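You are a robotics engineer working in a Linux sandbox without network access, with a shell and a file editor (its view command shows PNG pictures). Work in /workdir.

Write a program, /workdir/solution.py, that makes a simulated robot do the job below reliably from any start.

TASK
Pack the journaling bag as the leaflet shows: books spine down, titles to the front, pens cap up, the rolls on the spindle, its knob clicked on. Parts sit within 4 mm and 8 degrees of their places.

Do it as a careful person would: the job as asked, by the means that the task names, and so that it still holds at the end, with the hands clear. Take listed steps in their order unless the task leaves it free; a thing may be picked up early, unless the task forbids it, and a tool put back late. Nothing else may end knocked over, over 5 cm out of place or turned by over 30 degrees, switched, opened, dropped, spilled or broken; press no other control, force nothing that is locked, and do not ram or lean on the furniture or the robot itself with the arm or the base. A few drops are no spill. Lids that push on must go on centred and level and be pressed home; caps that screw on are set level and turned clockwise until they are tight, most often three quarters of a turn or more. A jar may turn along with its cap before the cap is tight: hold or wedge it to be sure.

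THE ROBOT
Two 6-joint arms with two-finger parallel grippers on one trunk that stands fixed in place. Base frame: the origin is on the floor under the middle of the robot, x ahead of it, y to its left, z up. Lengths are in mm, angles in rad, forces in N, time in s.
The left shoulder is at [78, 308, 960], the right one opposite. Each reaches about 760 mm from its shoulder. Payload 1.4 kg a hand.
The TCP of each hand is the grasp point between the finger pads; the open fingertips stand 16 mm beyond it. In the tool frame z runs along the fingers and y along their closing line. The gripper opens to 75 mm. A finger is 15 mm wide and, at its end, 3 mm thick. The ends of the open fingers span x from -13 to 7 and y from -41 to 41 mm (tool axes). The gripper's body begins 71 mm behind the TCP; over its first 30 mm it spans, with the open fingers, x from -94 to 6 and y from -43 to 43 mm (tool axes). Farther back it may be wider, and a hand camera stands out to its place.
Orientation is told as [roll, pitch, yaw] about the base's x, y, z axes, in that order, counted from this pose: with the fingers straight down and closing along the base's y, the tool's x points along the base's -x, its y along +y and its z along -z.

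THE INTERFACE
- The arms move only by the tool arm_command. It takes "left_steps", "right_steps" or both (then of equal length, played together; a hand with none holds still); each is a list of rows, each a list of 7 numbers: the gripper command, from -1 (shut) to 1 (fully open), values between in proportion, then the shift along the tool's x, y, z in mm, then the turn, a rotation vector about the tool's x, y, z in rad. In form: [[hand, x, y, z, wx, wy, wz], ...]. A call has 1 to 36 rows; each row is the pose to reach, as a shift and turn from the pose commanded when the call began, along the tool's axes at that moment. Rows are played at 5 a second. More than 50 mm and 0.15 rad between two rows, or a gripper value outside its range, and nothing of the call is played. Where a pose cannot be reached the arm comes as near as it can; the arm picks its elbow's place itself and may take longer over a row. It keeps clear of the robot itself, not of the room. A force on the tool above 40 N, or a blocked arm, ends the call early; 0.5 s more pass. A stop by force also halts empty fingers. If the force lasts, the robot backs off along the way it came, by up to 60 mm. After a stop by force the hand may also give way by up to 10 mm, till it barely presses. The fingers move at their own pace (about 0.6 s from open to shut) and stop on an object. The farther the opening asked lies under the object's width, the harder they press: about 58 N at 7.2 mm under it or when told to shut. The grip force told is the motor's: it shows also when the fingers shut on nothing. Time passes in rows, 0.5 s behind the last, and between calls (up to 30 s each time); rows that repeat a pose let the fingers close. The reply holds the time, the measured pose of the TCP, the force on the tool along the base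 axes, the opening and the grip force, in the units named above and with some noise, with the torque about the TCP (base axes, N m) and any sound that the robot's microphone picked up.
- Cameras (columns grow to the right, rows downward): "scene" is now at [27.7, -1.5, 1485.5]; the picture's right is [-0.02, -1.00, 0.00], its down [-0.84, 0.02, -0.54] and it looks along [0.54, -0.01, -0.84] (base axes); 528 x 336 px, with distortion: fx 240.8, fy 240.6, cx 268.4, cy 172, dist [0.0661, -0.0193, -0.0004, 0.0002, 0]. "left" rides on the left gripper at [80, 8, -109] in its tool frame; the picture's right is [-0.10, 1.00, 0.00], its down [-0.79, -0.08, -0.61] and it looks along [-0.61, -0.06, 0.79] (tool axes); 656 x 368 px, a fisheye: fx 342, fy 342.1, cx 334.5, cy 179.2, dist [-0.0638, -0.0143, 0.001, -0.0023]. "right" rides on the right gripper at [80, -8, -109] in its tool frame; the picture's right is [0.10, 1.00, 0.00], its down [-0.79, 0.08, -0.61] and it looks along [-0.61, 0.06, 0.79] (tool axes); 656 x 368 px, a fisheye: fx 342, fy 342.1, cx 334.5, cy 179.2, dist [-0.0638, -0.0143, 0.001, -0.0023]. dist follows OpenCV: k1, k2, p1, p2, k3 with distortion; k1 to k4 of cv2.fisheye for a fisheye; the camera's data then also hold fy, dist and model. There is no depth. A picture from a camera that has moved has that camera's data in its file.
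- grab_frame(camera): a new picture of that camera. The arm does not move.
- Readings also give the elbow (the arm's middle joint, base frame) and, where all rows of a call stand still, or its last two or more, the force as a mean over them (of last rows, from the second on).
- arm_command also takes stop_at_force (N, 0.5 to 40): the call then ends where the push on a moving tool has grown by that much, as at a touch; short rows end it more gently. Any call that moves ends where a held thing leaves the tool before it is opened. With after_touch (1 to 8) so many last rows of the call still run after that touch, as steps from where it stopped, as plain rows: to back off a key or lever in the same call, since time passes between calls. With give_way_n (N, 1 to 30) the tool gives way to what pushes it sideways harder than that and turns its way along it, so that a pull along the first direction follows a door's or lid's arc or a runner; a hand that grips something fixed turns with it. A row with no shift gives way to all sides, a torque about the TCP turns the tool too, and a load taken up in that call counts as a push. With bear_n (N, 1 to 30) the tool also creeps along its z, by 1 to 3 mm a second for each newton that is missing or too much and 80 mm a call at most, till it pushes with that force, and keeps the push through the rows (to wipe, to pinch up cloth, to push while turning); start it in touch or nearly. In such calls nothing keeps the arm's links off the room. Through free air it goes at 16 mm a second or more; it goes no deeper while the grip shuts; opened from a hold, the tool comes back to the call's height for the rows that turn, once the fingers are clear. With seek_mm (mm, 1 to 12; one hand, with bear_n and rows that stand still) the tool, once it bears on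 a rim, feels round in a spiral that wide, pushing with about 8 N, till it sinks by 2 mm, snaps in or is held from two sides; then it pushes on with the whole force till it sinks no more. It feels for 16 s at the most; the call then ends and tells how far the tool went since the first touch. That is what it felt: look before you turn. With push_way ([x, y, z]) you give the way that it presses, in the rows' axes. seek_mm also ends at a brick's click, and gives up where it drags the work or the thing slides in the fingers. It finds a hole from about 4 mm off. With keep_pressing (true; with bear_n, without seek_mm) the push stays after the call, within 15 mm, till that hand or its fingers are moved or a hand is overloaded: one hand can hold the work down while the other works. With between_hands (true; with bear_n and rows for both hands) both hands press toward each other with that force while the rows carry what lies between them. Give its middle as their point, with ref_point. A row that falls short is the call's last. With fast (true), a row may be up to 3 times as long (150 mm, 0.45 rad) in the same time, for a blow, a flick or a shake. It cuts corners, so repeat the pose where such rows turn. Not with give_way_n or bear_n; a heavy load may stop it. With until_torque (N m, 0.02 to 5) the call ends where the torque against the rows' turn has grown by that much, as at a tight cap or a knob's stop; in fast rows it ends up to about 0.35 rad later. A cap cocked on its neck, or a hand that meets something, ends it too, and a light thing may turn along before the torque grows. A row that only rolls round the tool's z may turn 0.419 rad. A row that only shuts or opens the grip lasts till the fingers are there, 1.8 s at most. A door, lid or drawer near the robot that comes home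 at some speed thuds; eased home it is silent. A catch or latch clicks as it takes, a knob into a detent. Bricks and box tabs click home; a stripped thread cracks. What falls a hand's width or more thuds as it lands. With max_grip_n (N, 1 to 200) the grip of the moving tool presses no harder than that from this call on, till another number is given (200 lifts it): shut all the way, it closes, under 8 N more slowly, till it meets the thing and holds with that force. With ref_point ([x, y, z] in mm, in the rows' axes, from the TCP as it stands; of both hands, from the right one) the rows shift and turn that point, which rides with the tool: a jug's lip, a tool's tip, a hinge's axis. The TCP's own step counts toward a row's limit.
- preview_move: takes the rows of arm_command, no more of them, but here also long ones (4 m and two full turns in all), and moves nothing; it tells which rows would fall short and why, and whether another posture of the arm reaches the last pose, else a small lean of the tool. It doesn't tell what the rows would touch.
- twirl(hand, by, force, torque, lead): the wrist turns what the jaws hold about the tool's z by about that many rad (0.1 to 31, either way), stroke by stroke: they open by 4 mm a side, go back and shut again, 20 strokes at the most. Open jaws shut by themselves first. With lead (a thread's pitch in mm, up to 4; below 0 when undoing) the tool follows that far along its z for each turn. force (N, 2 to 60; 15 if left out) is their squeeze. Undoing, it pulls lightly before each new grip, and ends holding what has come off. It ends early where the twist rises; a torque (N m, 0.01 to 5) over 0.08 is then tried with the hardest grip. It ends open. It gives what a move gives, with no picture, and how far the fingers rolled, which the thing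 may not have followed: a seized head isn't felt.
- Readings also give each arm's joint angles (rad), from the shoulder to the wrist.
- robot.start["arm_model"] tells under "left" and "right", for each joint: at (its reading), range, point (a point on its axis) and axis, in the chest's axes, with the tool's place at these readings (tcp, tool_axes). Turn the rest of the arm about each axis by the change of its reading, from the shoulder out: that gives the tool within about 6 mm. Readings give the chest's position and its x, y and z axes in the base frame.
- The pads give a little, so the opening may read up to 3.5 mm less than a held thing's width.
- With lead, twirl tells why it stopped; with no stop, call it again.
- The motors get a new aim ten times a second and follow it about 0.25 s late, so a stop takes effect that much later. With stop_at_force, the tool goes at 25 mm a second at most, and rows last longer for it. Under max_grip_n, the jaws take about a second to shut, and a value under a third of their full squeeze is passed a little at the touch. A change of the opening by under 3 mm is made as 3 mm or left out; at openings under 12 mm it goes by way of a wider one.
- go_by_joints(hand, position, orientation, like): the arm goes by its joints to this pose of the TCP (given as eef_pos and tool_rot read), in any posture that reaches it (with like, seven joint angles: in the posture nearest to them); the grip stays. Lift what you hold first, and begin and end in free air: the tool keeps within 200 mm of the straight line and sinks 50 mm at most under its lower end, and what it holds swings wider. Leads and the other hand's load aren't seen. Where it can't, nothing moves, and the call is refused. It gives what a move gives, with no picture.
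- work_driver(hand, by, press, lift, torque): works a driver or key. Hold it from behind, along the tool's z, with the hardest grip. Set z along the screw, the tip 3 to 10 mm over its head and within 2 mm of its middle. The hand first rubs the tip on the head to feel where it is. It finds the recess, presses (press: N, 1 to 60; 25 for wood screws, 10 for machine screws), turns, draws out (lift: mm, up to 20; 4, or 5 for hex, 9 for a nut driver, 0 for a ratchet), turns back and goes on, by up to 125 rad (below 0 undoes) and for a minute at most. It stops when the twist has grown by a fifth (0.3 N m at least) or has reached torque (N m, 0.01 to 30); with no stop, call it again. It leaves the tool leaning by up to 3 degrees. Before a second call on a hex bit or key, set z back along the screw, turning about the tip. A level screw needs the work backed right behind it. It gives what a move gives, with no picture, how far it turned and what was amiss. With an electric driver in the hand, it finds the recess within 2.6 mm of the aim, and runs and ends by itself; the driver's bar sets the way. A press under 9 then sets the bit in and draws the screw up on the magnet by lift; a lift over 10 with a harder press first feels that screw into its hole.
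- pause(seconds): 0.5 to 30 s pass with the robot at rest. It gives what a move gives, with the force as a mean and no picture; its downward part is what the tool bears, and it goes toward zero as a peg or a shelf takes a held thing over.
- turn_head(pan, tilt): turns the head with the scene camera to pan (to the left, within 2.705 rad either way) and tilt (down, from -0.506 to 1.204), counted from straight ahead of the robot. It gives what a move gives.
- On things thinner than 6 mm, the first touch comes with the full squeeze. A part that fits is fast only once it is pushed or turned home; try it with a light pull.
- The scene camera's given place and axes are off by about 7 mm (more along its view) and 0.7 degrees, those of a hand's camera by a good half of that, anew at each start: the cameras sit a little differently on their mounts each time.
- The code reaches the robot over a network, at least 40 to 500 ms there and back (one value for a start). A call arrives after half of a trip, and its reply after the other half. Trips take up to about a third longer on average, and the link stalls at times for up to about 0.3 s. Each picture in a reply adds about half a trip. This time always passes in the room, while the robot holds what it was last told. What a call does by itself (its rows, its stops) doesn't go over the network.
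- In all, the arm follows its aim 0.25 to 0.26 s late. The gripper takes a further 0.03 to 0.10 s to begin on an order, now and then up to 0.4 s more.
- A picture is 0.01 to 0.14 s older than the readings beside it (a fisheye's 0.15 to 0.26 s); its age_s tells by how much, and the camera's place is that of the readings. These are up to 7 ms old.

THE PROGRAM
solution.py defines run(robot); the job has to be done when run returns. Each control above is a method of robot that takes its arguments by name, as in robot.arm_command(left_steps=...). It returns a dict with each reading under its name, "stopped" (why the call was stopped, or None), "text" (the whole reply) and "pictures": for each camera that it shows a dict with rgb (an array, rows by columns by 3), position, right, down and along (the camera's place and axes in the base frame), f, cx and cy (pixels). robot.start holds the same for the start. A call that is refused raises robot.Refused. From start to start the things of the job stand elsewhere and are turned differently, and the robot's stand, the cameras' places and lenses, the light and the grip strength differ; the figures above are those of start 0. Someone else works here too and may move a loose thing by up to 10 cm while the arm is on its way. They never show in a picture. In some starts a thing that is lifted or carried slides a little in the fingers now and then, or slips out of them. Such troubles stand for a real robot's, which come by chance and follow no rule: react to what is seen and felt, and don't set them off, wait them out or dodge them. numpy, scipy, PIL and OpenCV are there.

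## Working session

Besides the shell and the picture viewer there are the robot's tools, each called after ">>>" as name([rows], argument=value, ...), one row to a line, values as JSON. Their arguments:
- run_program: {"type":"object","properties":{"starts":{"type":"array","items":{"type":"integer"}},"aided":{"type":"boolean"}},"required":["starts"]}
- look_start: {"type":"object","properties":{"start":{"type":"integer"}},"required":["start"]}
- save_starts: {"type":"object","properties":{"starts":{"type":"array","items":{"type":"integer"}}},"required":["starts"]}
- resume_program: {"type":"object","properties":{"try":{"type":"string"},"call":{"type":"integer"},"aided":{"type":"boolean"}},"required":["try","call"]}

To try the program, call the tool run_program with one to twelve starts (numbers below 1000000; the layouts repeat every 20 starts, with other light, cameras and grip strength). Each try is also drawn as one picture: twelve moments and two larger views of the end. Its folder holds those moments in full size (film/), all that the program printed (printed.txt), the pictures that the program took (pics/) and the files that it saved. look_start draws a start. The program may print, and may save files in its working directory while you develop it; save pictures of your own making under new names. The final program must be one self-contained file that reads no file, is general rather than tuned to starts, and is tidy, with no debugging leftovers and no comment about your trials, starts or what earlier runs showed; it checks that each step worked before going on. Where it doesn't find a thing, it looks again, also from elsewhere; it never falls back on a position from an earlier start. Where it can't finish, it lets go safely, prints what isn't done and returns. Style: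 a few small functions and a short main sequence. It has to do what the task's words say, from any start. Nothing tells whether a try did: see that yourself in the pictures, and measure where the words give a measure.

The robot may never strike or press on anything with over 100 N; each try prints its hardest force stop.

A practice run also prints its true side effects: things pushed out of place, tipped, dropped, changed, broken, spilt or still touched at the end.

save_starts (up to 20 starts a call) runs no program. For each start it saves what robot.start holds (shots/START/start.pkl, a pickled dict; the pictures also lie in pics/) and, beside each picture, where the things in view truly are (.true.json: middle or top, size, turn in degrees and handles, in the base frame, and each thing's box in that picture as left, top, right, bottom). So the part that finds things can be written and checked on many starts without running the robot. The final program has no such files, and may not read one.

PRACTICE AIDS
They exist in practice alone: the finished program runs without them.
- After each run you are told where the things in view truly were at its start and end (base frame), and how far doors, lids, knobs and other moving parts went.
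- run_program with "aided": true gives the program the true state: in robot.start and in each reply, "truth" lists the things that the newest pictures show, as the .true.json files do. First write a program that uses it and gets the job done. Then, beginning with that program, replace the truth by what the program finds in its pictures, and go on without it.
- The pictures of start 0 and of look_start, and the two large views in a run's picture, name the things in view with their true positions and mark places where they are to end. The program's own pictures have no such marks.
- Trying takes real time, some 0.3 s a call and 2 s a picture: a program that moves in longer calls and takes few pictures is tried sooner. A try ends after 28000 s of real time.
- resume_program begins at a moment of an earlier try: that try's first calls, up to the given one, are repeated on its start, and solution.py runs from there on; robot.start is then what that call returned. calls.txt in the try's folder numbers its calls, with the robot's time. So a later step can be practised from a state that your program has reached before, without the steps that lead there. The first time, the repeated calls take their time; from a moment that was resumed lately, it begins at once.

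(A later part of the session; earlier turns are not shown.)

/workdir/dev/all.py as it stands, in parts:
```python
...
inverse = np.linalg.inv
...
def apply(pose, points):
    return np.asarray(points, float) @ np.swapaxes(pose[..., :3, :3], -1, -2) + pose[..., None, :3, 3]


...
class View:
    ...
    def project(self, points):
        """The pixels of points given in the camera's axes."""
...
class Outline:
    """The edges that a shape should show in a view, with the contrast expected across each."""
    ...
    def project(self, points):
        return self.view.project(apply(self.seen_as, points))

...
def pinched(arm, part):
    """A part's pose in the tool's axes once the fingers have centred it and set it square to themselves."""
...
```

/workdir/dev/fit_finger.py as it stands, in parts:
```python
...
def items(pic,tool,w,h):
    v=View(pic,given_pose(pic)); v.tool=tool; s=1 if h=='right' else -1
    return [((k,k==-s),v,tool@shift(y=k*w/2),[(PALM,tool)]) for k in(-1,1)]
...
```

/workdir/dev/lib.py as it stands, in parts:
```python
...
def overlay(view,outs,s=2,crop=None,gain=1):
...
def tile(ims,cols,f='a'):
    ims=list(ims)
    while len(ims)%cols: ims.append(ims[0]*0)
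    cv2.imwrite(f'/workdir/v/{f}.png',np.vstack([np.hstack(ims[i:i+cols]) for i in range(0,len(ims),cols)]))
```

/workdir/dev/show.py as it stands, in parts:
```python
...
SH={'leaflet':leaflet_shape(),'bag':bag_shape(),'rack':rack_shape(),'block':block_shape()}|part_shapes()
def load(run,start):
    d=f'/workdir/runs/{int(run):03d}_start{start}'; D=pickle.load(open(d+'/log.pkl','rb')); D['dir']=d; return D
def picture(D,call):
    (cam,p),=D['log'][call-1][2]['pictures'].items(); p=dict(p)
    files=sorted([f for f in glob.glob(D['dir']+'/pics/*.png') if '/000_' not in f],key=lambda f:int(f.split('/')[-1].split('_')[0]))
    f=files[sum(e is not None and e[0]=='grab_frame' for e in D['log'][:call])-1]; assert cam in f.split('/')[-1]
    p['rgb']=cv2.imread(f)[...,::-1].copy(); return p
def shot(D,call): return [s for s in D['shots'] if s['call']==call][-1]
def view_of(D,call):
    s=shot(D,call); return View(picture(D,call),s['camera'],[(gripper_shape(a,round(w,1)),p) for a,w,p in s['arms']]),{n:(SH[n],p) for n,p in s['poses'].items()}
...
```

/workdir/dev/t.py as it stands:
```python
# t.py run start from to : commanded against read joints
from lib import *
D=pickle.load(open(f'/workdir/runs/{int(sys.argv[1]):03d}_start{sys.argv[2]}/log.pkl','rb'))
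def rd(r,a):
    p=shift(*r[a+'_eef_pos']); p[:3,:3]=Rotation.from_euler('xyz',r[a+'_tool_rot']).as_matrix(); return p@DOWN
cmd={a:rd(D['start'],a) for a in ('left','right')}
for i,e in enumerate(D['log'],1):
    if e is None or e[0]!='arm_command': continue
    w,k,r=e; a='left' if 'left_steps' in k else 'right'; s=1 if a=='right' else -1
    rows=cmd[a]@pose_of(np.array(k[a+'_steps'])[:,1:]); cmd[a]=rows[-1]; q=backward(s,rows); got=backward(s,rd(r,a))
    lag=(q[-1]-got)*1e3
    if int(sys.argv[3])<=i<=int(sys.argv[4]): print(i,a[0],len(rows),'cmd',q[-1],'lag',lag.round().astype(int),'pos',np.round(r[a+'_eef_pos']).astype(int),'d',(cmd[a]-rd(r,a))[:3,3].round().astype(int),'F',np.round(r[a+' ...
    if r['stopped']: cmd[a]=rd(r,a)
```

```bash
cd /workdir/dev; export OMP_NUM_THREADS=1 OPENBLAS_NUM_THREADS=1; sed -i "s/f=files\[sum(e is not None and e\[0\]=='grab_frame' for e in D\['log'\]\[:call\])-1\]/f=files[sum(e is not None and e[0]=='grab_frame' for e in D['log'][:call])-1+(D['log'][0] is None)]/" show.py; rm -f ../v/a.png; python show.py 18 41 2 1 277 279 282 284 286 293; python t.py 18 41 275 293
```

```text
275 l 31 cmd [-1.   -0.09  1.61  1.45  1.57 -0.02] lag [ -9 -11  21   7   1   0] pos [ 191  502 1052] d [-5 -4 -3] F [1 0 1]
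276 r 17 cmd [0.21 0.2  2.09 0.48 1.66 0.12] lag [ 0  9 10 -8  0 -1] pos [ 398 -236  868] d [-3  0 -5] F [0 0 1]
278 r 7 cmd [0.22 0.28 2.22 0.24 1.64 0.11] lag [  3  16   6  -6 -10  -8] pos [ 397 -234  820] d [-3  2 -6] F [0 0 1]
280 r 3 cmd [0.22 0.28 2.22 0.24 1.64 0.11] lag [ 3 16  2 -1 -9 -8] pos [ 397 -234  819] d [-3  2 -6] F [ 0 -1  2]
281 r 7 cmd [0.22 0.17 2.15 0.39 1.64 0.11] lag [  4 -12 -12  11  -6  -1] pos [ 397 -235  854] d [3 3 7] F [ 0  0 -1]
283 r 15 cmd [0.82 0.98 0.62 1.19 1.96 0.75] lag [ 6  8  5 -6 10 10] pos [453  69 932] d [-1  2 -5] F [-3 -2 -1]
285 r 18 cmd [0.73 0.9  0.92 0.93 1.73 0.73] lag [ -2   2  21 -24 -10  -4] pos [462  61 890] d [ 0  1 -6] F [1 2 2]
287 r 13 cmd [0.72 0.94 1.   0.85 1.73 0.73] lag [ -1  21  18 -13 -11  -3] pos [464  59 860] d [ -4  -2 -16] F [1 2 5]
288 r 23 cmd [0.81 0.95 1.01 0.83 1.95 0.74] lag [  5  28  19 -16   3   7] pos [459  64 860] d [ -5  -1 -19] F [0 0 4]
289 r 5 cmd [0.82 0.95 1.01 0.83 1.96 0.75] lag [ 10  34  12 -12 -13  14] pos [458  66 860] d [ -8   3 -21] F [ 0 -2  4]
290 r 4 cmd [0.82 0.95 0.99 0.85 1.96 0.75] lag [ 10  21  10  -6 -13  14] pos [459  66 860] d [ -7   4 -14] F [-2 -4  1]
291 r 3 cmd [0.82 0.95 0.99 0.85 1.96 0.75] lag [ 11  23   7  -4 -14  15] pos [459  66 860] d [ -8   4 -14] F [0 0 0]
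292 r 8 cmd [0.81 0.92 0.79 1.05 1.96 0.74] lag [ 4 -5 -9  8 -9  4] pos [459  64 908] d [-2  3  5] F [ 0 -1 -1]
```

View /workdir/v/a.png

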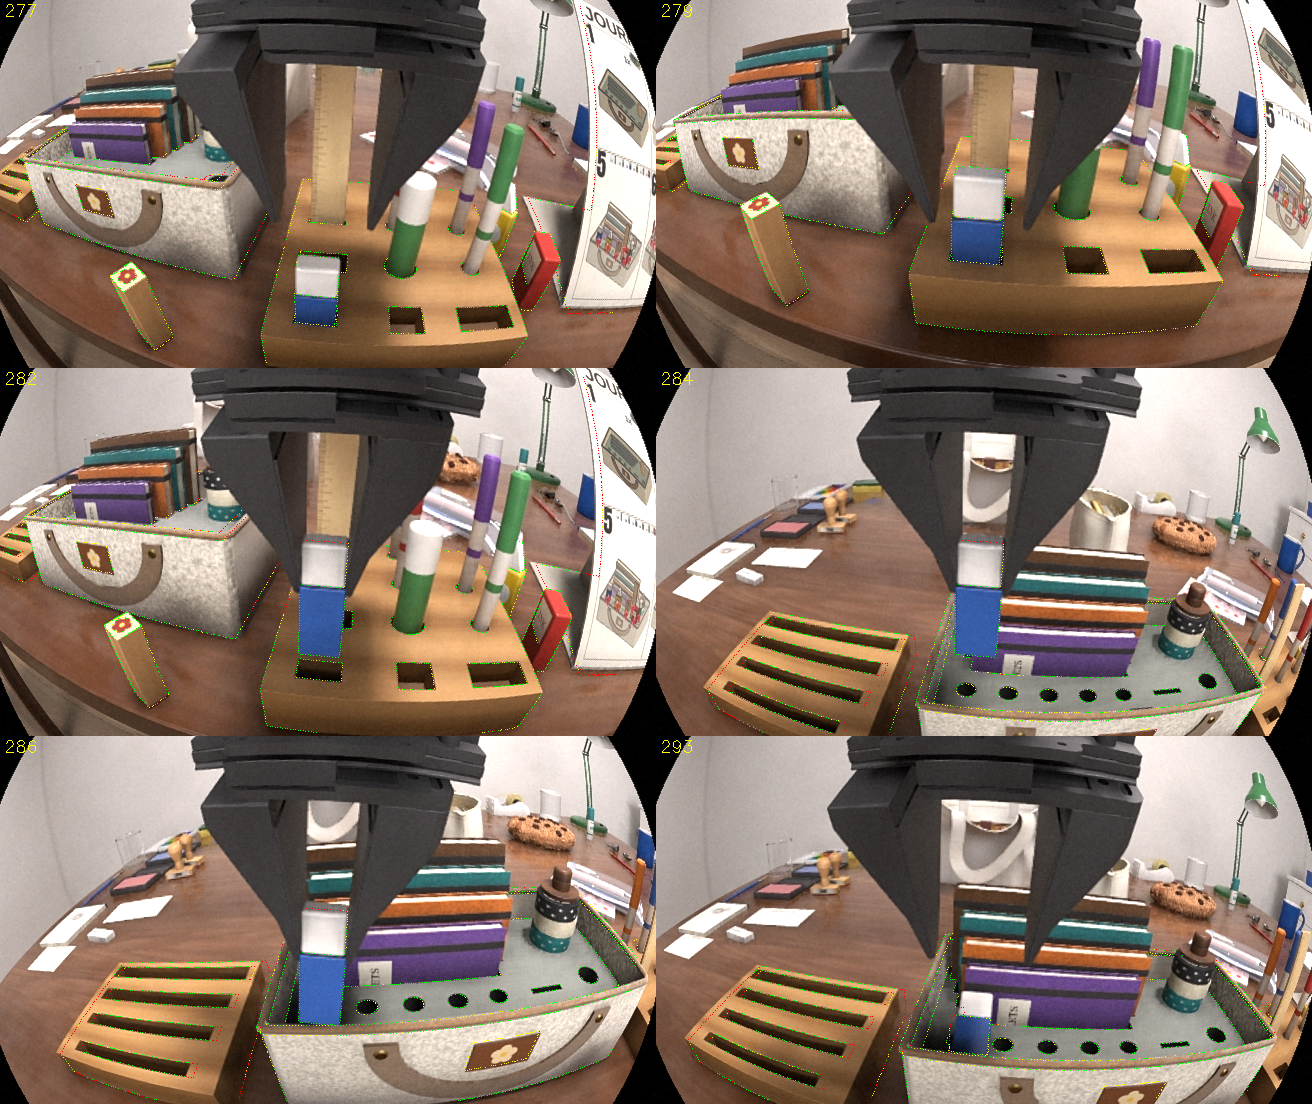

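```bash
cd /workdir/dev; export OMP_NUM_THREADS=1 OPENBLAS_NUM_THREADS=1; cat > x.py <<'E'
from show import *
import types
D=load(18,41); n='eraser'; ims=[]
s=shot(D,279); loc=pinched(types.SimpleNamespace(pose=s['arms'][1][2]),types.SimpleNamespace(pose=s['poses'][n],shape=SH[n]))
for c,use in ((277,0),(279,0),(282,1),(282,0)):
    v,sc=view_of(D,c); p=shot(D,c)['arms'][1][2]@loc if use else sc[n][1]
    o=Outline(v,SH[n],p,[x for k,x in sc.items() if k!=n],2000); a=v.project(apply(inverse(v.pose)@p,[SH[n].centre]))[0]
    ims.append(overlay(v,[o],5,(a,150),1.1)[:,220:-220])
tile(ims,4)
E
rm -f ../v/a.png; python x.py
```

```text
(no output)
```

View /workdir/v/a.png

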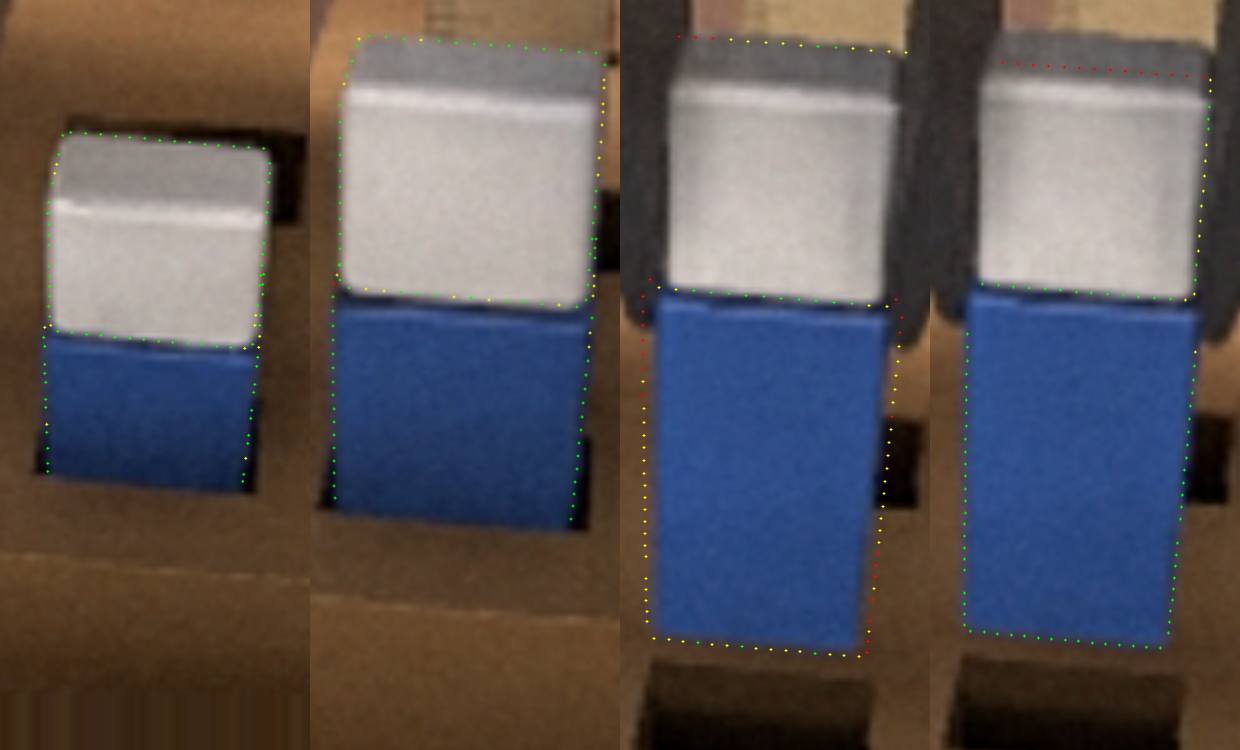

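```bash
cd /workdir/dev; grep -n "=====" ../runs/018_start41/notes.txt; awk '/===== correction/{f=1} f' ../runs/018_start41/notes.txt | sed 's/  */ /g; s/\[ /[/g; s/ \]/]/g' | grep -v "look\|appraise\|move \[-3\|move \[0. 0" | cut -c1-130 | head -70; awk '/===== ruler/{f=1} f' ../runs/018_start41/notes.txt | grep look | head -16| cut -c1-130
```

```text
1:[206] ===== knob
72:[274] ===== eraser
196:[500] ===== correction roller
214:[518] ===== peg stamp
232:[536] ===== ink pad
266:[572] ===== paste stick
284:[590] ===== ruler
[500] ===== correction roller
[500] PLAN correction roller right 3.9 w12 [-3.1 -0. 70.4] [0.4 -0. -0.9] bag [-40. -53.8]
[507] taken 11.1 [1.3 0. 1.1 -0.1 0.9 0.1]
[507] insertion cost 2.7 gap 10
[513] move [2.7 0. -11. 0.] [-1. -1.] [5.5 8.] xyz [-0.3 -0.7 -13.7] deg [0.5 -0.7 0.] F [3.8 2.8 1.1]
[514] ENTER correction roller True
[515] slide -12 [-1. 0.1 -11.9] [0.5 -0.2 0.1]
[515] SINK correction roller True xyz [0.4 1.2 -11.9] deg [0.2 -0.2 -0.1] F [0.5 -0.2 0.1]
[518] PACKED correction roller [0.4 0.1 0.1] [0.9 -0.9]
[518] ===== peg stamp
[518] PLAN peg stamp right 4.5 w18 [0. 3.1 59.] [-0. -0.4 -0.9] bag [22. -53.8]
[525] taken 17.2 [3.1 -0.2 0.3 0.3 1.2 -0.1]
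[525] insertion cost 2.9 gap 10
[528] move [-2.4 0. 9. 1.] [-1. -1.] [5.6 5.6] xyz [-0.6 2.8 9.] deg [5.4 -5.5 -0.1] F [-0.1 0.2 0.2]
[530] move [-2.4 0. -7. 1.] [-1. -1.] [5.6 5.6] xyz [3.6 -0.3 -0.7] deg [5.6 -5.4 0.1] F [-0.2 0.4 2.]
[531] move [4.4 0. -11. 0.] [-1. -1.] [5.6 5.6] xyz [-0.4 -1.4 -13.5] deg [0.6 -0.8 -0.1] F [2.7 1.6 0.4]
[532] ENTER peg stamp True
[533] slide -12 [-0.4 -0.3 -14.1] [-0.6 0.9 -1.5]
[533] SINK peg stamp True xyz [0.7 0.7 -14.1] deg [0.3 -0.3 -0.1] F [-0.6 0.9 -1.5]
[536] PACKED peg stamp [-0.3 0.3 0.] [0.6 -0.3]
[536] ===== ink pad
[536] PLAN ink pad right 2.3 w35 [-0. -3.1 52.4] [0. 0.4 -0.9] bag [85.8 -53.8]
[543] taken 35.0 [-1.2 -0.2 0.1 0.1 1.8 -0.1]
[543] insertion cost 0.3 gap 0
[549] move [4.1 0. -11. 0.] [1. 1.] [4.5 8.] xyz [1.6 2.2 -12.5] deg [-0.6 0.7 -0.4] F [2.3 0.8 -0.4]
[550] ENTER ink pad True
[551] slide -27 [0.3 0.5 -19.2] [-1.7 -0.6 5.4]
[551] SINK ink pad True xyz [-0.7 0.6 -19.2] deg [0.4 0.3 -0.2] F [-1.7 -0.6 5.4]
[554] PLAN ink pad right 1.4 w35 [-0. 0. 48.] [0. 0. -1.] bag [85.8 -53.8]
[561] taken 35.0 [0.7 -0. -0.2 -0.1 -0.9 0.]
[561] insertion cost 0.2 gap 0
[564] move [-2.4 0. 9. 1.] [1. -1.] [3.2 5.6] xyz [-2.2 3.2 11.2] deg [6. 3.4 -0.2] F [2.2 1.9 -0.1]
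[566] move [-2.4 0. -7. 1.] [1. -1.] [3.2 5.6] xyz [-1.9 1.6 -5.] deg [5.8 3.5 0.1] F [-0.1 0. -0.2]
[567] move [2.5 0. -11. 0.] [1. -1.] [3.2 5.6] xyz [0.6 -1.1 -9.8] deg [0.3 0.8 -0.3] F [-2.6 -1. -0.1]
[568] ENTER ink pad True
[569] slide -27 [0.1 0.7 -19.7] [0.1 -1.3 4.9]
[569] SINK ink pad True xyz [-1. 0.3 -19.7] deg [0.3 0.4 -0.2] F [0.1 -1.3 4.9]
[572] PACKED ink pad [-0.7 0.5 0.3] [-1.6 -0.4]
[572] ===== paste stick
[572] PLAN paste stick right 1.2 w20 [-0.8 -3. 78.4] [0.1 0.4 -0.9] bag [101.8 -20.9]
[579] taken 18.5 [0.3 -0.2 1.1 0.2 0.7 -0.3]
[579] insertion cost 0.1 gap 0
[585] move [2.9 0. -11. 0.] [-1.4 0.] [8. 8.] xyz [-1.6 0.6 -11.2] deg [0.2 -1. 0.1] F [2.4 0.2 1.]
[586] ENTER paste stick True
[587] slide -40 [-0.3 -0.5 -36.] [-0.1 0.3 3.6]
[587] SINK paste stick True xyz [0.5 -0.2 -36.] deg [0.2 -0. 0.2] F [-0.1 0.3 3.6]
[590] PACKED paste stick [0.4 -0.3 0.1] [0.6 0.2]
[590] ===== ruler
[590] PLAN ruler right 1.2 w4 [2.1 -0. 107.7] [-0.3 0. -1.] bag [52. -27.9]
[597] taken 2.6 [-1.2 0. -2.4 -0.1 0.5 0.1]
[597] insertion cost 0.1 gap 0
[599] MISHAP the bag is not where it was
[600] slide 80 [-14.3 -6.8 78.5] [0.4 -0.3 -0.6]
[606] insertion cost 0.1 gap 0
[610] MISHAP the bag is not where it was
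[611] slide 80 [-14.2 -5.4 75.1] [-4.7 -1.1 -3.8]
[616] insertion cost 0.0 gap 0
[616] insertion cost 0.0 gap 0
[623] move [4.2 0. -11. 0.] [-1. -1.] [6.3 8.] xyz [-1.8 -1.9 -12.] deg [0.2 -0.9 0.2] F [-2.4 -0.5 0.]
[624] ENTER ruler True
[625] slide -35 [0.4 0.2 -31.] [0.2 0.8 4.6]
[625] SINK ruler True xyz [0.3 0.4 -31.] deg [-0. -0.2 0.2] F [0.2 0.8 4.6]
[628] PLAN ruler right 1.2 w4 [2.1 -0. 107.7] [-0.3 0. -1.] bag [52. -27.9]
[635] taken 2.6 [-0.5 -0. -1.8 -0. -0.3 0.]
[635] insertion cost 0.0 gap 0
[637] MISHAP the bag is not where it was
[638] slide 80 [-16.8 -7.1 78.3] [2.7 2.2 1.1]
[638] FAILED ruler [-25.1 27.9 96.3] [-178.3 0.]
[592]   look r bag:0.53/1080/2.1 rack:0.63/62/0.2 block:0.46/459/0.6 ruler:0.51/150/0.2
[594]   look r bag:0.57/569/0.4 block:0.51/741/0.7 ruler:0.34/315/6.8
[597]   look r bag:0.52/882/1.3 block:0.51/573/0.6 ruler:0.44/317/2.1
[599]   look r bag:0.39/865/1.3 rack:0.53/143/0.8 ruler:0.53/347/10.1
[606]   look l bag:0.52/1686/7.1 rack:0.48/218/0.4 block:0.50/294/1.3 leafle:0.48/356/0.5
[610]   look r bag:0.42/974/0.3 rack:0.53/107/0.4 ruler:0.55/350/0.3
[616]   look l bag:0.47/1220/6.4 rack:0.53/369/1.3
[619]   look r bag:0.54/893/0.7 block:0.51/516/0.8 ruler:0.45/312/2.0
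[621]   look r bag:0.56/801/0.9 block:0.50/728/0.3 ruler:0.46/349/0.4
[628]   look r bag:0.52/1003/1.3 block:0.49/565/0.4 ruler:0.48/220/0.6
[630]   look r bag:0.52/1061/0.9 rack:0.62/65/0.5 block:0.49/468/0.1 ruler:0.48/192/0.0
[632]   look r bag:0.57/599/1.5 block:0.52/784/0.3 ruler:0.35/187/0.3
[635]   look r bag:0.54/848/2.1 block:0.49/572/0.3 ruler:0.48/279/1.5
[637]   look r bag:0.39/971/0.4 rack:0.52/138/0.6 ruler:0.54/356/0.2
```

```bash
cd /workdir; wc -l src/*.py; cat src/p1_geometry.py src/p2_solids.py src/p3_things.py
```

```text
  119 src/p1_geometry.py
  129 src/p2_solids.py
  139 src/p3_things.py
  152 src/p4_belief.py
  293 src/p5_vision.py
  124 src/p6_arms.py
  239 src/p7_paths.py
  273 src/p8_room.py
  299 src/p9_job.py
 1767 total
"""Pack the journaling bag as its leaflet shows.

Every thing is a small model of convex solids. The models' outlines are fitted to the camera
pictures, and one Kalman filter keeps the places of the things together with the errors of the
arms and cameras. Each part is looked at, gripped, measured in the hand, set into its place and
looked at again. Lengths are in mm, angles in rad; poses are 4 x 4 matrices.
"""
import contextlib
import functools
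import itertools
from dataclasses import dataclass

import cv2
import numpy as np
from scipy import ndimage
from scipy.spatial import ConvexHull
from scipy.spatial.transform import Rotation

TABLE_Z = 750.0
DOWN = np.diag([-1.0, 1.0, -1.0, 1.0])      # the tool's axes with the fingers straight down
inverse = np.linalg.inv


# ---------------------------------------------------------------- poses and kinematics

def shift(x=0.0, y=0.0, z=0.0):
    x, y, z = np.broadcast_arrays(x, y, z)
    pose = np.tile(np.eye(4), x.shape + (1, 1))
    pose[..., :3, 3] = np.stack([x, y, z], -1)
    return pose


def spin(axis, angle):
    """The turn about the x (0), y (1) or z (2) axis."""
    angle = np.asarray(angle, float)
    pose = np.tile(np.eye(4), angle.shape + (1, 1))
    i, j = (axis + 1) % 3, (axis + 2) % 3
    pose[..., i, i] = pose[..., j, j] = np.cos(angle)
    pose[..., j, i], pose[..., i, j] = np.sin(angle), -np.sin(angle)
    return pose


def pose_of(step):
    """The pose for a shift and a rotation vector, six numbers."""
    step = np.asarray(step, float)
    pose = shift(step[..., 0], step[..., 1], step[..., 2])
    pose[..., :3, :3] = Rotation.from_rotvec(step[..., 3:]).as_matrix()
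    return pose


def step_of(pose):
    return np.concatenate([pose[..., :3, 3], Rotation.from_matrix(pose[..., :3, :3]).as_rotvec()], -1)


def apply(pose, points):
    return np.asarray(points, float) @ np.swapaxes(pose[..., :3, :3], -1, -2) + pose[..., None, :3, 3]


def skew(v):
    return np.cross(np.eye(3), np.asarray(v)[..., None, :])


def adjoint(pose):
    """Carries a small step in the pose's own frame over into the frame it is given in."""
    turn = pose[:3, :3]
    return np.block([[turn, skew(pose[:3, 3]) @ turn], [np.zeros((3, 3)), turn]])


def unit(v):
    return v / (np.linalg.norm(v, axis=-1, keepdims=True) + 1e-12)


def heading(pose):
    return np.arctan2(pose[..., 1, 0], pose[..., 0, 0])


def on_table(x, y, yaw):
    return shift(x, y, TABLE_Z) @ spin(2, yaw)


SHOULDER, UPPER_ARM, FOREARM, WRIST = 20.0, 264.0, (245.0, 60.0), 74.0
WRIST_IN_TOOL = np.array([-44.0, 0.0, -166.3])


def arm_base(side):
    return shift(60.0, -300.0 * side, 960.0)


def link_frames(side, q):
    """Shoulder, elbow, wrist and tool frames for six joint angles; side is 1 for the right arm."""
    q = np.moveaxis(np.asarray(q, float), -1, 0)
    shoulder = arm_base(side) @ spin(2, side * q[0]) @ shift(SHOULDER) @ spin(1, q[1])
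    elbow = shoulder @ shift(z=UPPER_ARM) @ spin(1, q[2] - np.pi / 2)
    wrist = elbow @ shift(FOREARM[0], 0, FOREARM[1]) @ spin(1, q[3] - np.pi / 2)
    tool = (wrist @ shift(z=-WRIST) @ spin(0, side * (np.pi / 2 - q[4])) @ spin(2, -side * q[5])
            @ DOWN @ shift(*-WRIST_IN_TOOL))
    return shoulder, elbow, wrist, tool


def forward(side, q):
    return link_frames(side, q)[-1]


def backward(side, tool):
    """The joint angles, elbow up, for a tool pose; the elbow is straight where it is out of reach."""
    tool = inverse(arm_base(side)) @ tool
    wrist = apply(tool, [WRIST_IN_TOOL])[..., 0, :]
    azimuth = np.arctan2(wrist[..., 1], wrist[..., 0])
    turn = spin(2, -azimuth) @ tool @ DOWN
    pitch = np.arctan2(turn[..., 0, 2], turn[..., 2, 2])
    out = np.hypot(wrist[..., 0], wrist[..., 1]) - SHOULDER + WRIST * np.sin(pitch)
    up = wrist[..., 2] + WRIST * np.cos(pitch)
    fore = np.hypot(*FOREARM)
    bend = np.arccos(np.clip((out ** 2 + up ** 2 - UPPER_ARM ** 2 - fore ** 2) / (2 * UPPER_ARM * fore), -1, 1))
    shoulder = np.arctan2(out, up) - np.arctan2(fore * np.sin(bend), UPPER_ARM + fore * np.cos(bend))
    elbow = bend + np.arctan2(FOREARM[1], FOREARM[0])
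    return np.stack([side * azimuth, shoulder, elbow, pitch - shoulder - elbow + np.pi,
                     np.pi / 2 + side * np.arcsin(np.clip(turn[..., 1, 2], -1, 1)),
                     -side * np.arctan2(turn[..., 1, 0], turn[..., 1, 1])], -1)


# ---------------------------------------------------------------- solids and shapes

FAR = 3000.0


def box(length, width, low, high, x=0.0, y=0.0):
    return np.array(list(itertools.product((x - length / 2, x + length / 2), (y - width / 2, y + width / 2),
                                           (low, high))))


def drum(diameter, low, high, x=0.0, y=0.0):
    angle = np.linspace(0, 2 * np.pi, 24, endpoint=False)
    ring = np.c_[np.cos(angle), np.sin(angle)] * diameter * 0.503 + (x, y)
    return np.vstack([np.c_[ring, np.full(24, z)] for z in (low, high)])


def hull(*corner_sets):
    return np.vstack(corner_sets)


class Solid:
    """A convex body of one colour, less the convex holes that are cut out of it."""

    def __init__(self, corners, colour, *holes):
        self.colour, self.holes = np.array(colour, float), holes
        body = ConvexHull(corners)
        self.corners, self.triangles = body.points[body.vertices], body.points[body.simplices]
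        self.low, self.high, self.round = corners.min(0), corners.max(0), len(self.corners) > 24
        self.centre = (self.low + self.high) / 2
        self.radius = np.linalg.norm(corners - self.centre, axis=1).max()
        self.planes, face = np.unique(body.equations.round(5) + 0.0, axis=0, return_inverse=True)
        face = face.ravel()
        i, k = np.nonzero(face[:, None] < face[body.neighbors])
        start, end = self.triangles[i, (k + 1) % 3], self.triangles[i, (k + 2) % 3]
        counts = np.ceil(np.linalg.norm(end - start, axis=1) / 1.5).astype(int)
        edge = np.repeat(np.arange(len(i)), counts)
        share = np.concatenate([(np.arange(n) + 0.5) / n for n in counts])[:, None]
        run = (end - start)[edge]
        sides = self.planes[face[i], :3], self.planes[face[body.neighbors[i, k]], :3]
        # Each row: a point on an edge, the piece of edge it stands for, the normals of the two faces.
        self.edges = np.stack([start[edge] + share * run, run / counts[edge, None], sides[0][edge], sides[1][edge]], 1)

    def span(self, eye, rays):
        """Where rays enter and leave the body, and the normals of the faces there."""
        slope = rays @ self.planes[:, :3].T + 1e-12
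        reach = -(self.planes @ np.append(eye, 1)) / slope
        enter, leave = np.where(slope < 0, reach, 0), np.where(slope > 0, reach, np.inf)
        return enter.max(1), leave.min(1), self.planes[enter.argmax(1), :3], self.planes[leave.argmin(1), :3]

    def cast(self, eye, rays):
        """Distance, colour and normal of what the rays hit."""
        depth, leave, normal, _ = self.span(eye, rays)
        colour = np.tile(self.colour, (len(rays), 1))
        for hole in self.holes:
            near = np.flatnonzero(toward(hole, eye, rays))
            first, last, _, wall = hole.span(eye, rays[near])
            inside = (first <= depth[near]) & (depth[near] < last)
            near = near[inside]
            depth[near], colour[near], normal[near] = last[inside], hole.colour, -wall[inside]
        return np.where(depth < leave, depth, np.inf), colour, normal

    def moved(self, pose):
        return Solid(apply(pose, self.corners), self.colour, *[hole.moved(pose) for hole in self.holes])

    def outside(self, points):
        """How far points lie outside the body; less than zero within it."""
        return (points @ self.planes[:, :3].T + self.planes[:, 3]).max(1)

    def skin(self, gap):
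        """Points all over the surface, about `gap` apart."""
        points = []
        for a, b, c in self.triangles:
            n = int(np.linalg.norm([a - b, b - c, c - a], axis=1).max() / gap * 1.5) + 1
            i, j = np.triu_indices(n + 1)
            points.append(a + np.outer(i, b - a) / n + np.outer(n - j, c - a) / n)
        points = np.vstack(points)
        points = points[np.unique((points / gap).round(), axis=0, return_index=True)[1]]
        for hole in self.holes:
            points = points[hole.outside(points) > 0]
        return points


def toward(body, eye, rays):
    """Which rays pass through the sphere round a solid or shape."""
    offset = body.centre - eye
    room = offset @ offset - body.radius ** 2
    return rays @ offset > (np.sqrt(room) if room > 0 else -np.inf)


class Shape:
    """A set of solids in one frame."""

    def __init__(self, *solids):
        self.solids = solids
        corners = np.vstack([solid.corners for solid in solids])
        self.low, self.high, self.round = corners.min(0), corners.max(0), all(solid.round for solid in solids)
        self.centre = (self.low + self.high) / 2
        self.radius = np.linalg.norm(corners - self.centre, axis=1).max()
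        mouths = [hole.edges[hole.edges[:, 0, 2] > hole.corners[:, 2].max() - 1e-3] for solid in solids for hole in solid.holes]
        self.edges = np.vstack([solid.edges for solid in solids] + mouths)
        self.mouth = np.arange(len(self.edges)) >= len(self.edges) - sum(map(len, mouths))

    def skin(self):
        return np.vstack([solid.skin(2.5) for solid in self.solids])

    def contours(self, eye):
        """The edges that may show from a place: the solids' outlines and the mouths of their holes."""
        facing = np.einsum('nij,nj->ni', self.edges[:, 2:], eye - self.edges[:, 0]) > 0
        return self.edges[(facing[:, 0] != facing[:, 1]) | self.mouth, :2]


def cast(scene, eye, rays):
    """Distance and colour of what rays hit first: the table, or one of the scene's shapes at their poses."""
    depth = np.minimum((TABLE_Z - 2 - eye[2]) / np.minimum(rays[:, 2], -1e-6), FAR)
    colour = np.tile(TABLE_COLOUR, (len(rays), 1))
    for shape, pose in scene:
        own_eye, own_rays = (eye - pose[:3, 3]) @ pose[:3, :3], rays @ pose[:3, :3]
        passing = np.flatnonzero(toward(shape, own_eye, own_rays))
        for solid in shape.solids if len(passing) else ():
            near = passing[toward(solid, own_eye, own_rays[passing])]
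            if len(near):
                distance, paint, normal = solid.cast(own_eye, own_rays[near])
                hit = distance < depth[near]
                light = 0.58 + 0.42 * np.maximum(normal[hit] @ pose[2, :3], 0)
                depth[near[hit]], colour[near[hit]] = distance[hit], paint[hit] * light[:, None]
    return depth, colour


# ---------------------------------------------------------------- what the things look like

TABLE_COLOUR = np.array([98.0, 78.0, 67.0])
WHITE, CREAM, WOOD, LEATHER = (238, 234, 230), (228, 218, 200), (160, 118, 76), (142, 118, 94)
FELT, CANVAS, SHADE, STEEL = (98, 102, 96), (210, 202, 192), (42, 42, 40), (76, 78, 84)
DECK_Z, RIM_Z, RACK_Z, BLOCK_Z = 55.0, 83.3, 28.0, 36.0      # heights; the deck is the top of the bag's insert
SPINDLE = (85.0, 32.0)
# Cuts through a finger: z, x of its far edge, y of its inner and outer face.
FINGER = [(16, -6, 0.3, 3.3), (-9, -25, 0.3, 7.4), (-50, -64, 3.6, 24), (-63, -64, 4.6, 24)]

# name: length, thickness, height, colour, y of its slot in the bag, y of its slot in the rack
BOOKS = {'ticket album': (125, 10, 80, (140, 105, 165), -0.8, -57), 'pocket diary': (140, 12, 92, (205, 115, 65), 16.7, -19),
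         'sketchbook': (148, 14, 105, (45, 120, 120), 36.0, 19), 'travel journal': (160, 16, 120, (100, 75, 65), 57.3, 57)}
ROLLS = {'teal roll': (60, 125, 128), 'cream roll': (204, 196, 178), 'black roll': (62, 60, 61)}
# name: colour, place in the block; in the bag they stand in this order from the left
PENS = {'red pen': ((185, 62, 58), (0, 23)), 'orange pen': ((198, 112, 50), (-52, 69)), 'green pen': ((85, 145, 88), (52, -23)),
        'blue pen': ((58, 92, 168), (0, 69)), 'purple pen': ((118, 77, 155), (52, 23))}
# The bag's holes. name: x, y, depth, and the diameter or the length and width
HOLES = {**{name: (-45, book[4], 40, book[0] + 3, book[1] + 2) for name, book in BOOKS.items()},
         'eraser': (-99.8, -53.8, 22, 24, 13.8), 'correction roller': (-40, -53.8, 22, 31.8, 17.8),
         'peg stamp': (22, -53.8, 22, 19.7, 19.7), 'ink pad': (85.8, -53.8, 22, 37.8, 18.7),
         'paste stick': (101.8, -20.9, 35, 21.3), 'ruler': (52, -27.9, 45, 27.5, 5.1),
         **{name: (-110 + 30 * i, -27.9, 45, 13.5) for i, name in enumerate(PENS)}}

# The leaflet's board and foot, from their left front corner: pose, size and colour
LEAFLET = [(shift(z=1) @ spin(0, -np.pi / 6), (424, 3, 305), (300, 300, 288)), (np.eye(4), (424, 195, 2), (175, 172, 161))]


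def leaflet_shape():
    return Shape(*[Solid(apply(pose, box(x, y, 0, z, x / 2, y / 2)), colour) for pose, (x, y, z), colour in LEAFLET])


def bag_shape():
    holes = [Solid((drum if len(size) == 1 else box)(*size, DECK_Z - depth, DECK_Z + 0.01, x, y), SHADE)
             for x, y, depth, *size in HOLES.values()]
    rim = [apply(shift(x, y, RIM_Z) @ spin(axis, np.pi / 2), drum(5.2, -half, half))
           for x, y, axis, half in ((0, -72.5, 1, 132), (0, 72.5, 1, 132), (-132.5, 0, 0, 72), (132.5, 0, 0, 72))]
    return Shape(Solid(box(266, 146.4, 0, RIM_Z), CANVAS, Solid(box(261.2, 141, 3, RIM_Z + 0.01), CANVAS)),
                 Solid(box(261.2, 141, 3, DECK_Z), FELT, *holes), *[Solid(rod, LEATHER) for rod in rim],
                 Solid(hull(drum(27.6, DECK_Z, 98.3, *SPINDLE), drum(22.5, 98.3, 101, *SPINDLE)), (210, 165, 118)),
                 Solid(hull(drum(7.8, 101, 109.5, *SPINDLE), drum(5.5, 109.5, 111, *SPINDLE)), (210, 165, 118)),
                 Solid(box(44, 0.6, 40, 66, 0, -73.5), (125, 62, 32)))


def rack_shape():
    slots = [Solid(box(length + 4, width + 3, 6, RACK_Z + 0.01, 0, y), (50, 38, 25)) for length, width, _, _, _, y in BOOKS.values()]
    return Shape(Solid(box(180, 150, 0, RACK_Z), WOOD, *slots))


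def block_shape():
    pockets = [drum(14.7, 6, BLOCK_Z + 0.01, *at) for _, at in PENS.values()] + [drum(22.3, 18, BLOCK_Z + 0.01, 0, -23)]
    pockets += [box(length, width, 18, BLOCK_Z + 0.01, x, y) for length, width, x, y in (
        (28, 6, -52, 23), (24, 14, -52, -69), (32, 18, -52, -23), (20, 20, 0, -69), (38, 19, 52, -69))]
    return Shape(Solid(box(160, 175, 0, BLOCK_Z), WOOD, *[Solid(pocket, (70, 55, 40)) for pocket in pockets]))


def book_shape(length, width, height, colour):
    covers = [Solid(box(length, 1, 0, height, 0, side * (width - 1.6) / 2), colour) for side in (-1, 1)]
    pages = [Solid(box(length - 4.5, width - 2.6, low, high), CREAM) for low, high in ((2, height - 3.3), (height - 3.3, height - 3))]
    return Shape(*covers, *pages, Solid(box(length, width - 2.6, 0, 2), colour),
                 Solid(box(length + 0.4, width, height - 16, height - 11), (55, 52, 50)),
                 Solid(box(22, 0.3, height * 0.2, height * 0.76, -length * 0.22, 0.3 - width / 2), CREAM))


def roll_shape(colour):
    core = colour if sum(colour) > 400 else (190, 182, 170)
    return Shape(Solid(drum(41.2, 0, 14.7), colour, Solid(drum(33, -0.01, 14.71), core)),
                 Solid(drum(33, 0, 14.7), core, Solid(drum(30, -0.01, 14.71), (170, 162, 156))))


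def pen_shape(colour):
    return Shape(Solid(drum(12, 0, 88), WHITE), Solid(drum(12.2, 61, 67), colour),
                 Solid(hull(drum(12.7, 88, 133), drum(9.5, 133, 135)), colour))


@functools.cache
def lit_knob_shape():
    """The knob as it looks from afar, where no hand shades it."""
    return Shape(Solid(drum(36, 0, 3.2), (110, 87, 75)), Solid(drum(36, 3.2, 3.5), (98, 80, 69)), Solid(drum(15.6, 3.5, 20.5), (115, 89, 72)),
                 Solid(hull(drum(15.6, 20.5, 20.6), drum(13.6, 21.9, 22)), (142, 113, 97)))


@functools.lru_cache(maxsize=8)
def gripper_shape(side, opening):
    """The fingers and the palm in the tool's axes; side is 1 for the right hand."""
    solids = [Solid(box(100, 100, -101, -70, -44), STEEL), Solid(box(86, 59, -70, -63, -37, -side * (opening / 2 - 5.5)), STEEL)]
    for way in (-1, 1):
        cuts = [[(x, way * (y + opening / 2), z) for x in (6, far) for y in faces] for z, far, *faces in FINGER]
        solids += [Solid(hull(lower, upper), STEEL) for lower, upper in zip(cuts, cuts[1:])]
    return Shape(*solids)


def part_shapes():
    shapes = {name: book_shape(*book[:4]) for name, book in BOOKS.items()}
    shapes.update({name: roll_shape(colour) for name, colour in ROLLS.items()})
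    shapes.update({name: pen_shape(colour) for name, (colour, _) in PENS.items()})
    return shapes | {
        'knob': Shape(Solid(drum(36.2, 0, 3.2), (100, 80, 68)), Solid(drum(36.2, 3.2, 3.5), (84, 70, 62)),
                      Solid(hull(drum(16.7, 3.5, 10), drum(16.2, 19.5, 19.6), drum(13.8, 20.7, 20.8)), (92, 74, 64))),
        'paste stick': Shape(Solid(drum(20, 0, 12.4), WHITE), Solid(drum(19.2, 12.4, 60.2), (88, 128, 66)),
                             Solid(hull(drum(19.7, 60.2, 84), drum(18, 84, 85)), WHITE)),
        'eraser': Shape(Solid(box(21.6, 11.6, 0, 42), (58, 78, 130)), Solid(box(20.4, 10.8, 42, 60), WHITE)),
        'correction roller': Shape(Solid(box(29, 15, 0, 51), (185, 145, 40)),
                                   Solid(hull(box(25, 11.5, 51, 52), box(8, 11.5, 71, 72)), WHITE)),
        'peg stamp': Shape(Solid(box(18, 18, 0, 59.5), (175, 135, 95)), Solid(box(18, 18, 59.5, 60), (230, 195, 155)),
                           Solid(drum(12, 60, 60.6), (165, 85, 65))),
        'ink pad': Shape(Solid(box(35.4, 16.4, 0, 54), (180, 56, 50)), Solid(box(26, 16.8, 23, 46), WHITE)),
        'ruler': Shape(Solid(box(25.6, 3.6, 0, 150), (255, 245, 200)))}


@dataclass
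class Place:
    """Where a part goes in a carrier, how deep it goes in there, and in how many turns it looks the same."""
    carrier: str
    pose: np.ndarray
    depth: float
    turns: int


@functools.cache
def places():
    """The parts' places, in the order of the leaflet's steps."""
    alike = dict.fromkeys([*PENS, 'paste stick'], 24) | {'correction roller': 2, 'ink pad': 2, 'peg stamp': 4}
    sunk = [(name, Place('bag', shift(x, y, DECK_Z - depth), depth, alike.get(name, 1))) for name, (x, y, depth, *_) in HOLES.items()]
    stacked = [(name, Place('bag', shift(*SPINDLE, DECK_Z + 15 * i), 45 - 15 * i, 24)) for i, name in enumerate(ROLLS)]
    return dict(sunk[:len(BOOKS)] + stacked + [('knob', Place('bag', shift(*SPINDLE, 101), 10, 24))] + sunk[len(BOOKS):])


@functools.cache
def homes():
    """Where the parts that come in the rack or the block stand in it."""
    spots = {name: ('rack', 0, book[5], RACK_Z, 22) for name, book in BOOKS.items()}
    spots |= {name: ('block', *at, BLOCK_Z, 30) for name, (_, at) in PENS.items()}
    spots |= {'ruler': ('block', -52, 23, BLOCK_Z, 30), 'paste stick': ('block', 0, -23, BLOCK_Z, 18),
              'eraser': ('block', -52, -69, BLOCK_Z, 18)}
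    return {name: Place(carrier, shift(x, y, top - depth), depth, places()[name].turns)
            for name, (carrier, x, y, top, depth) in spots.items()}
```

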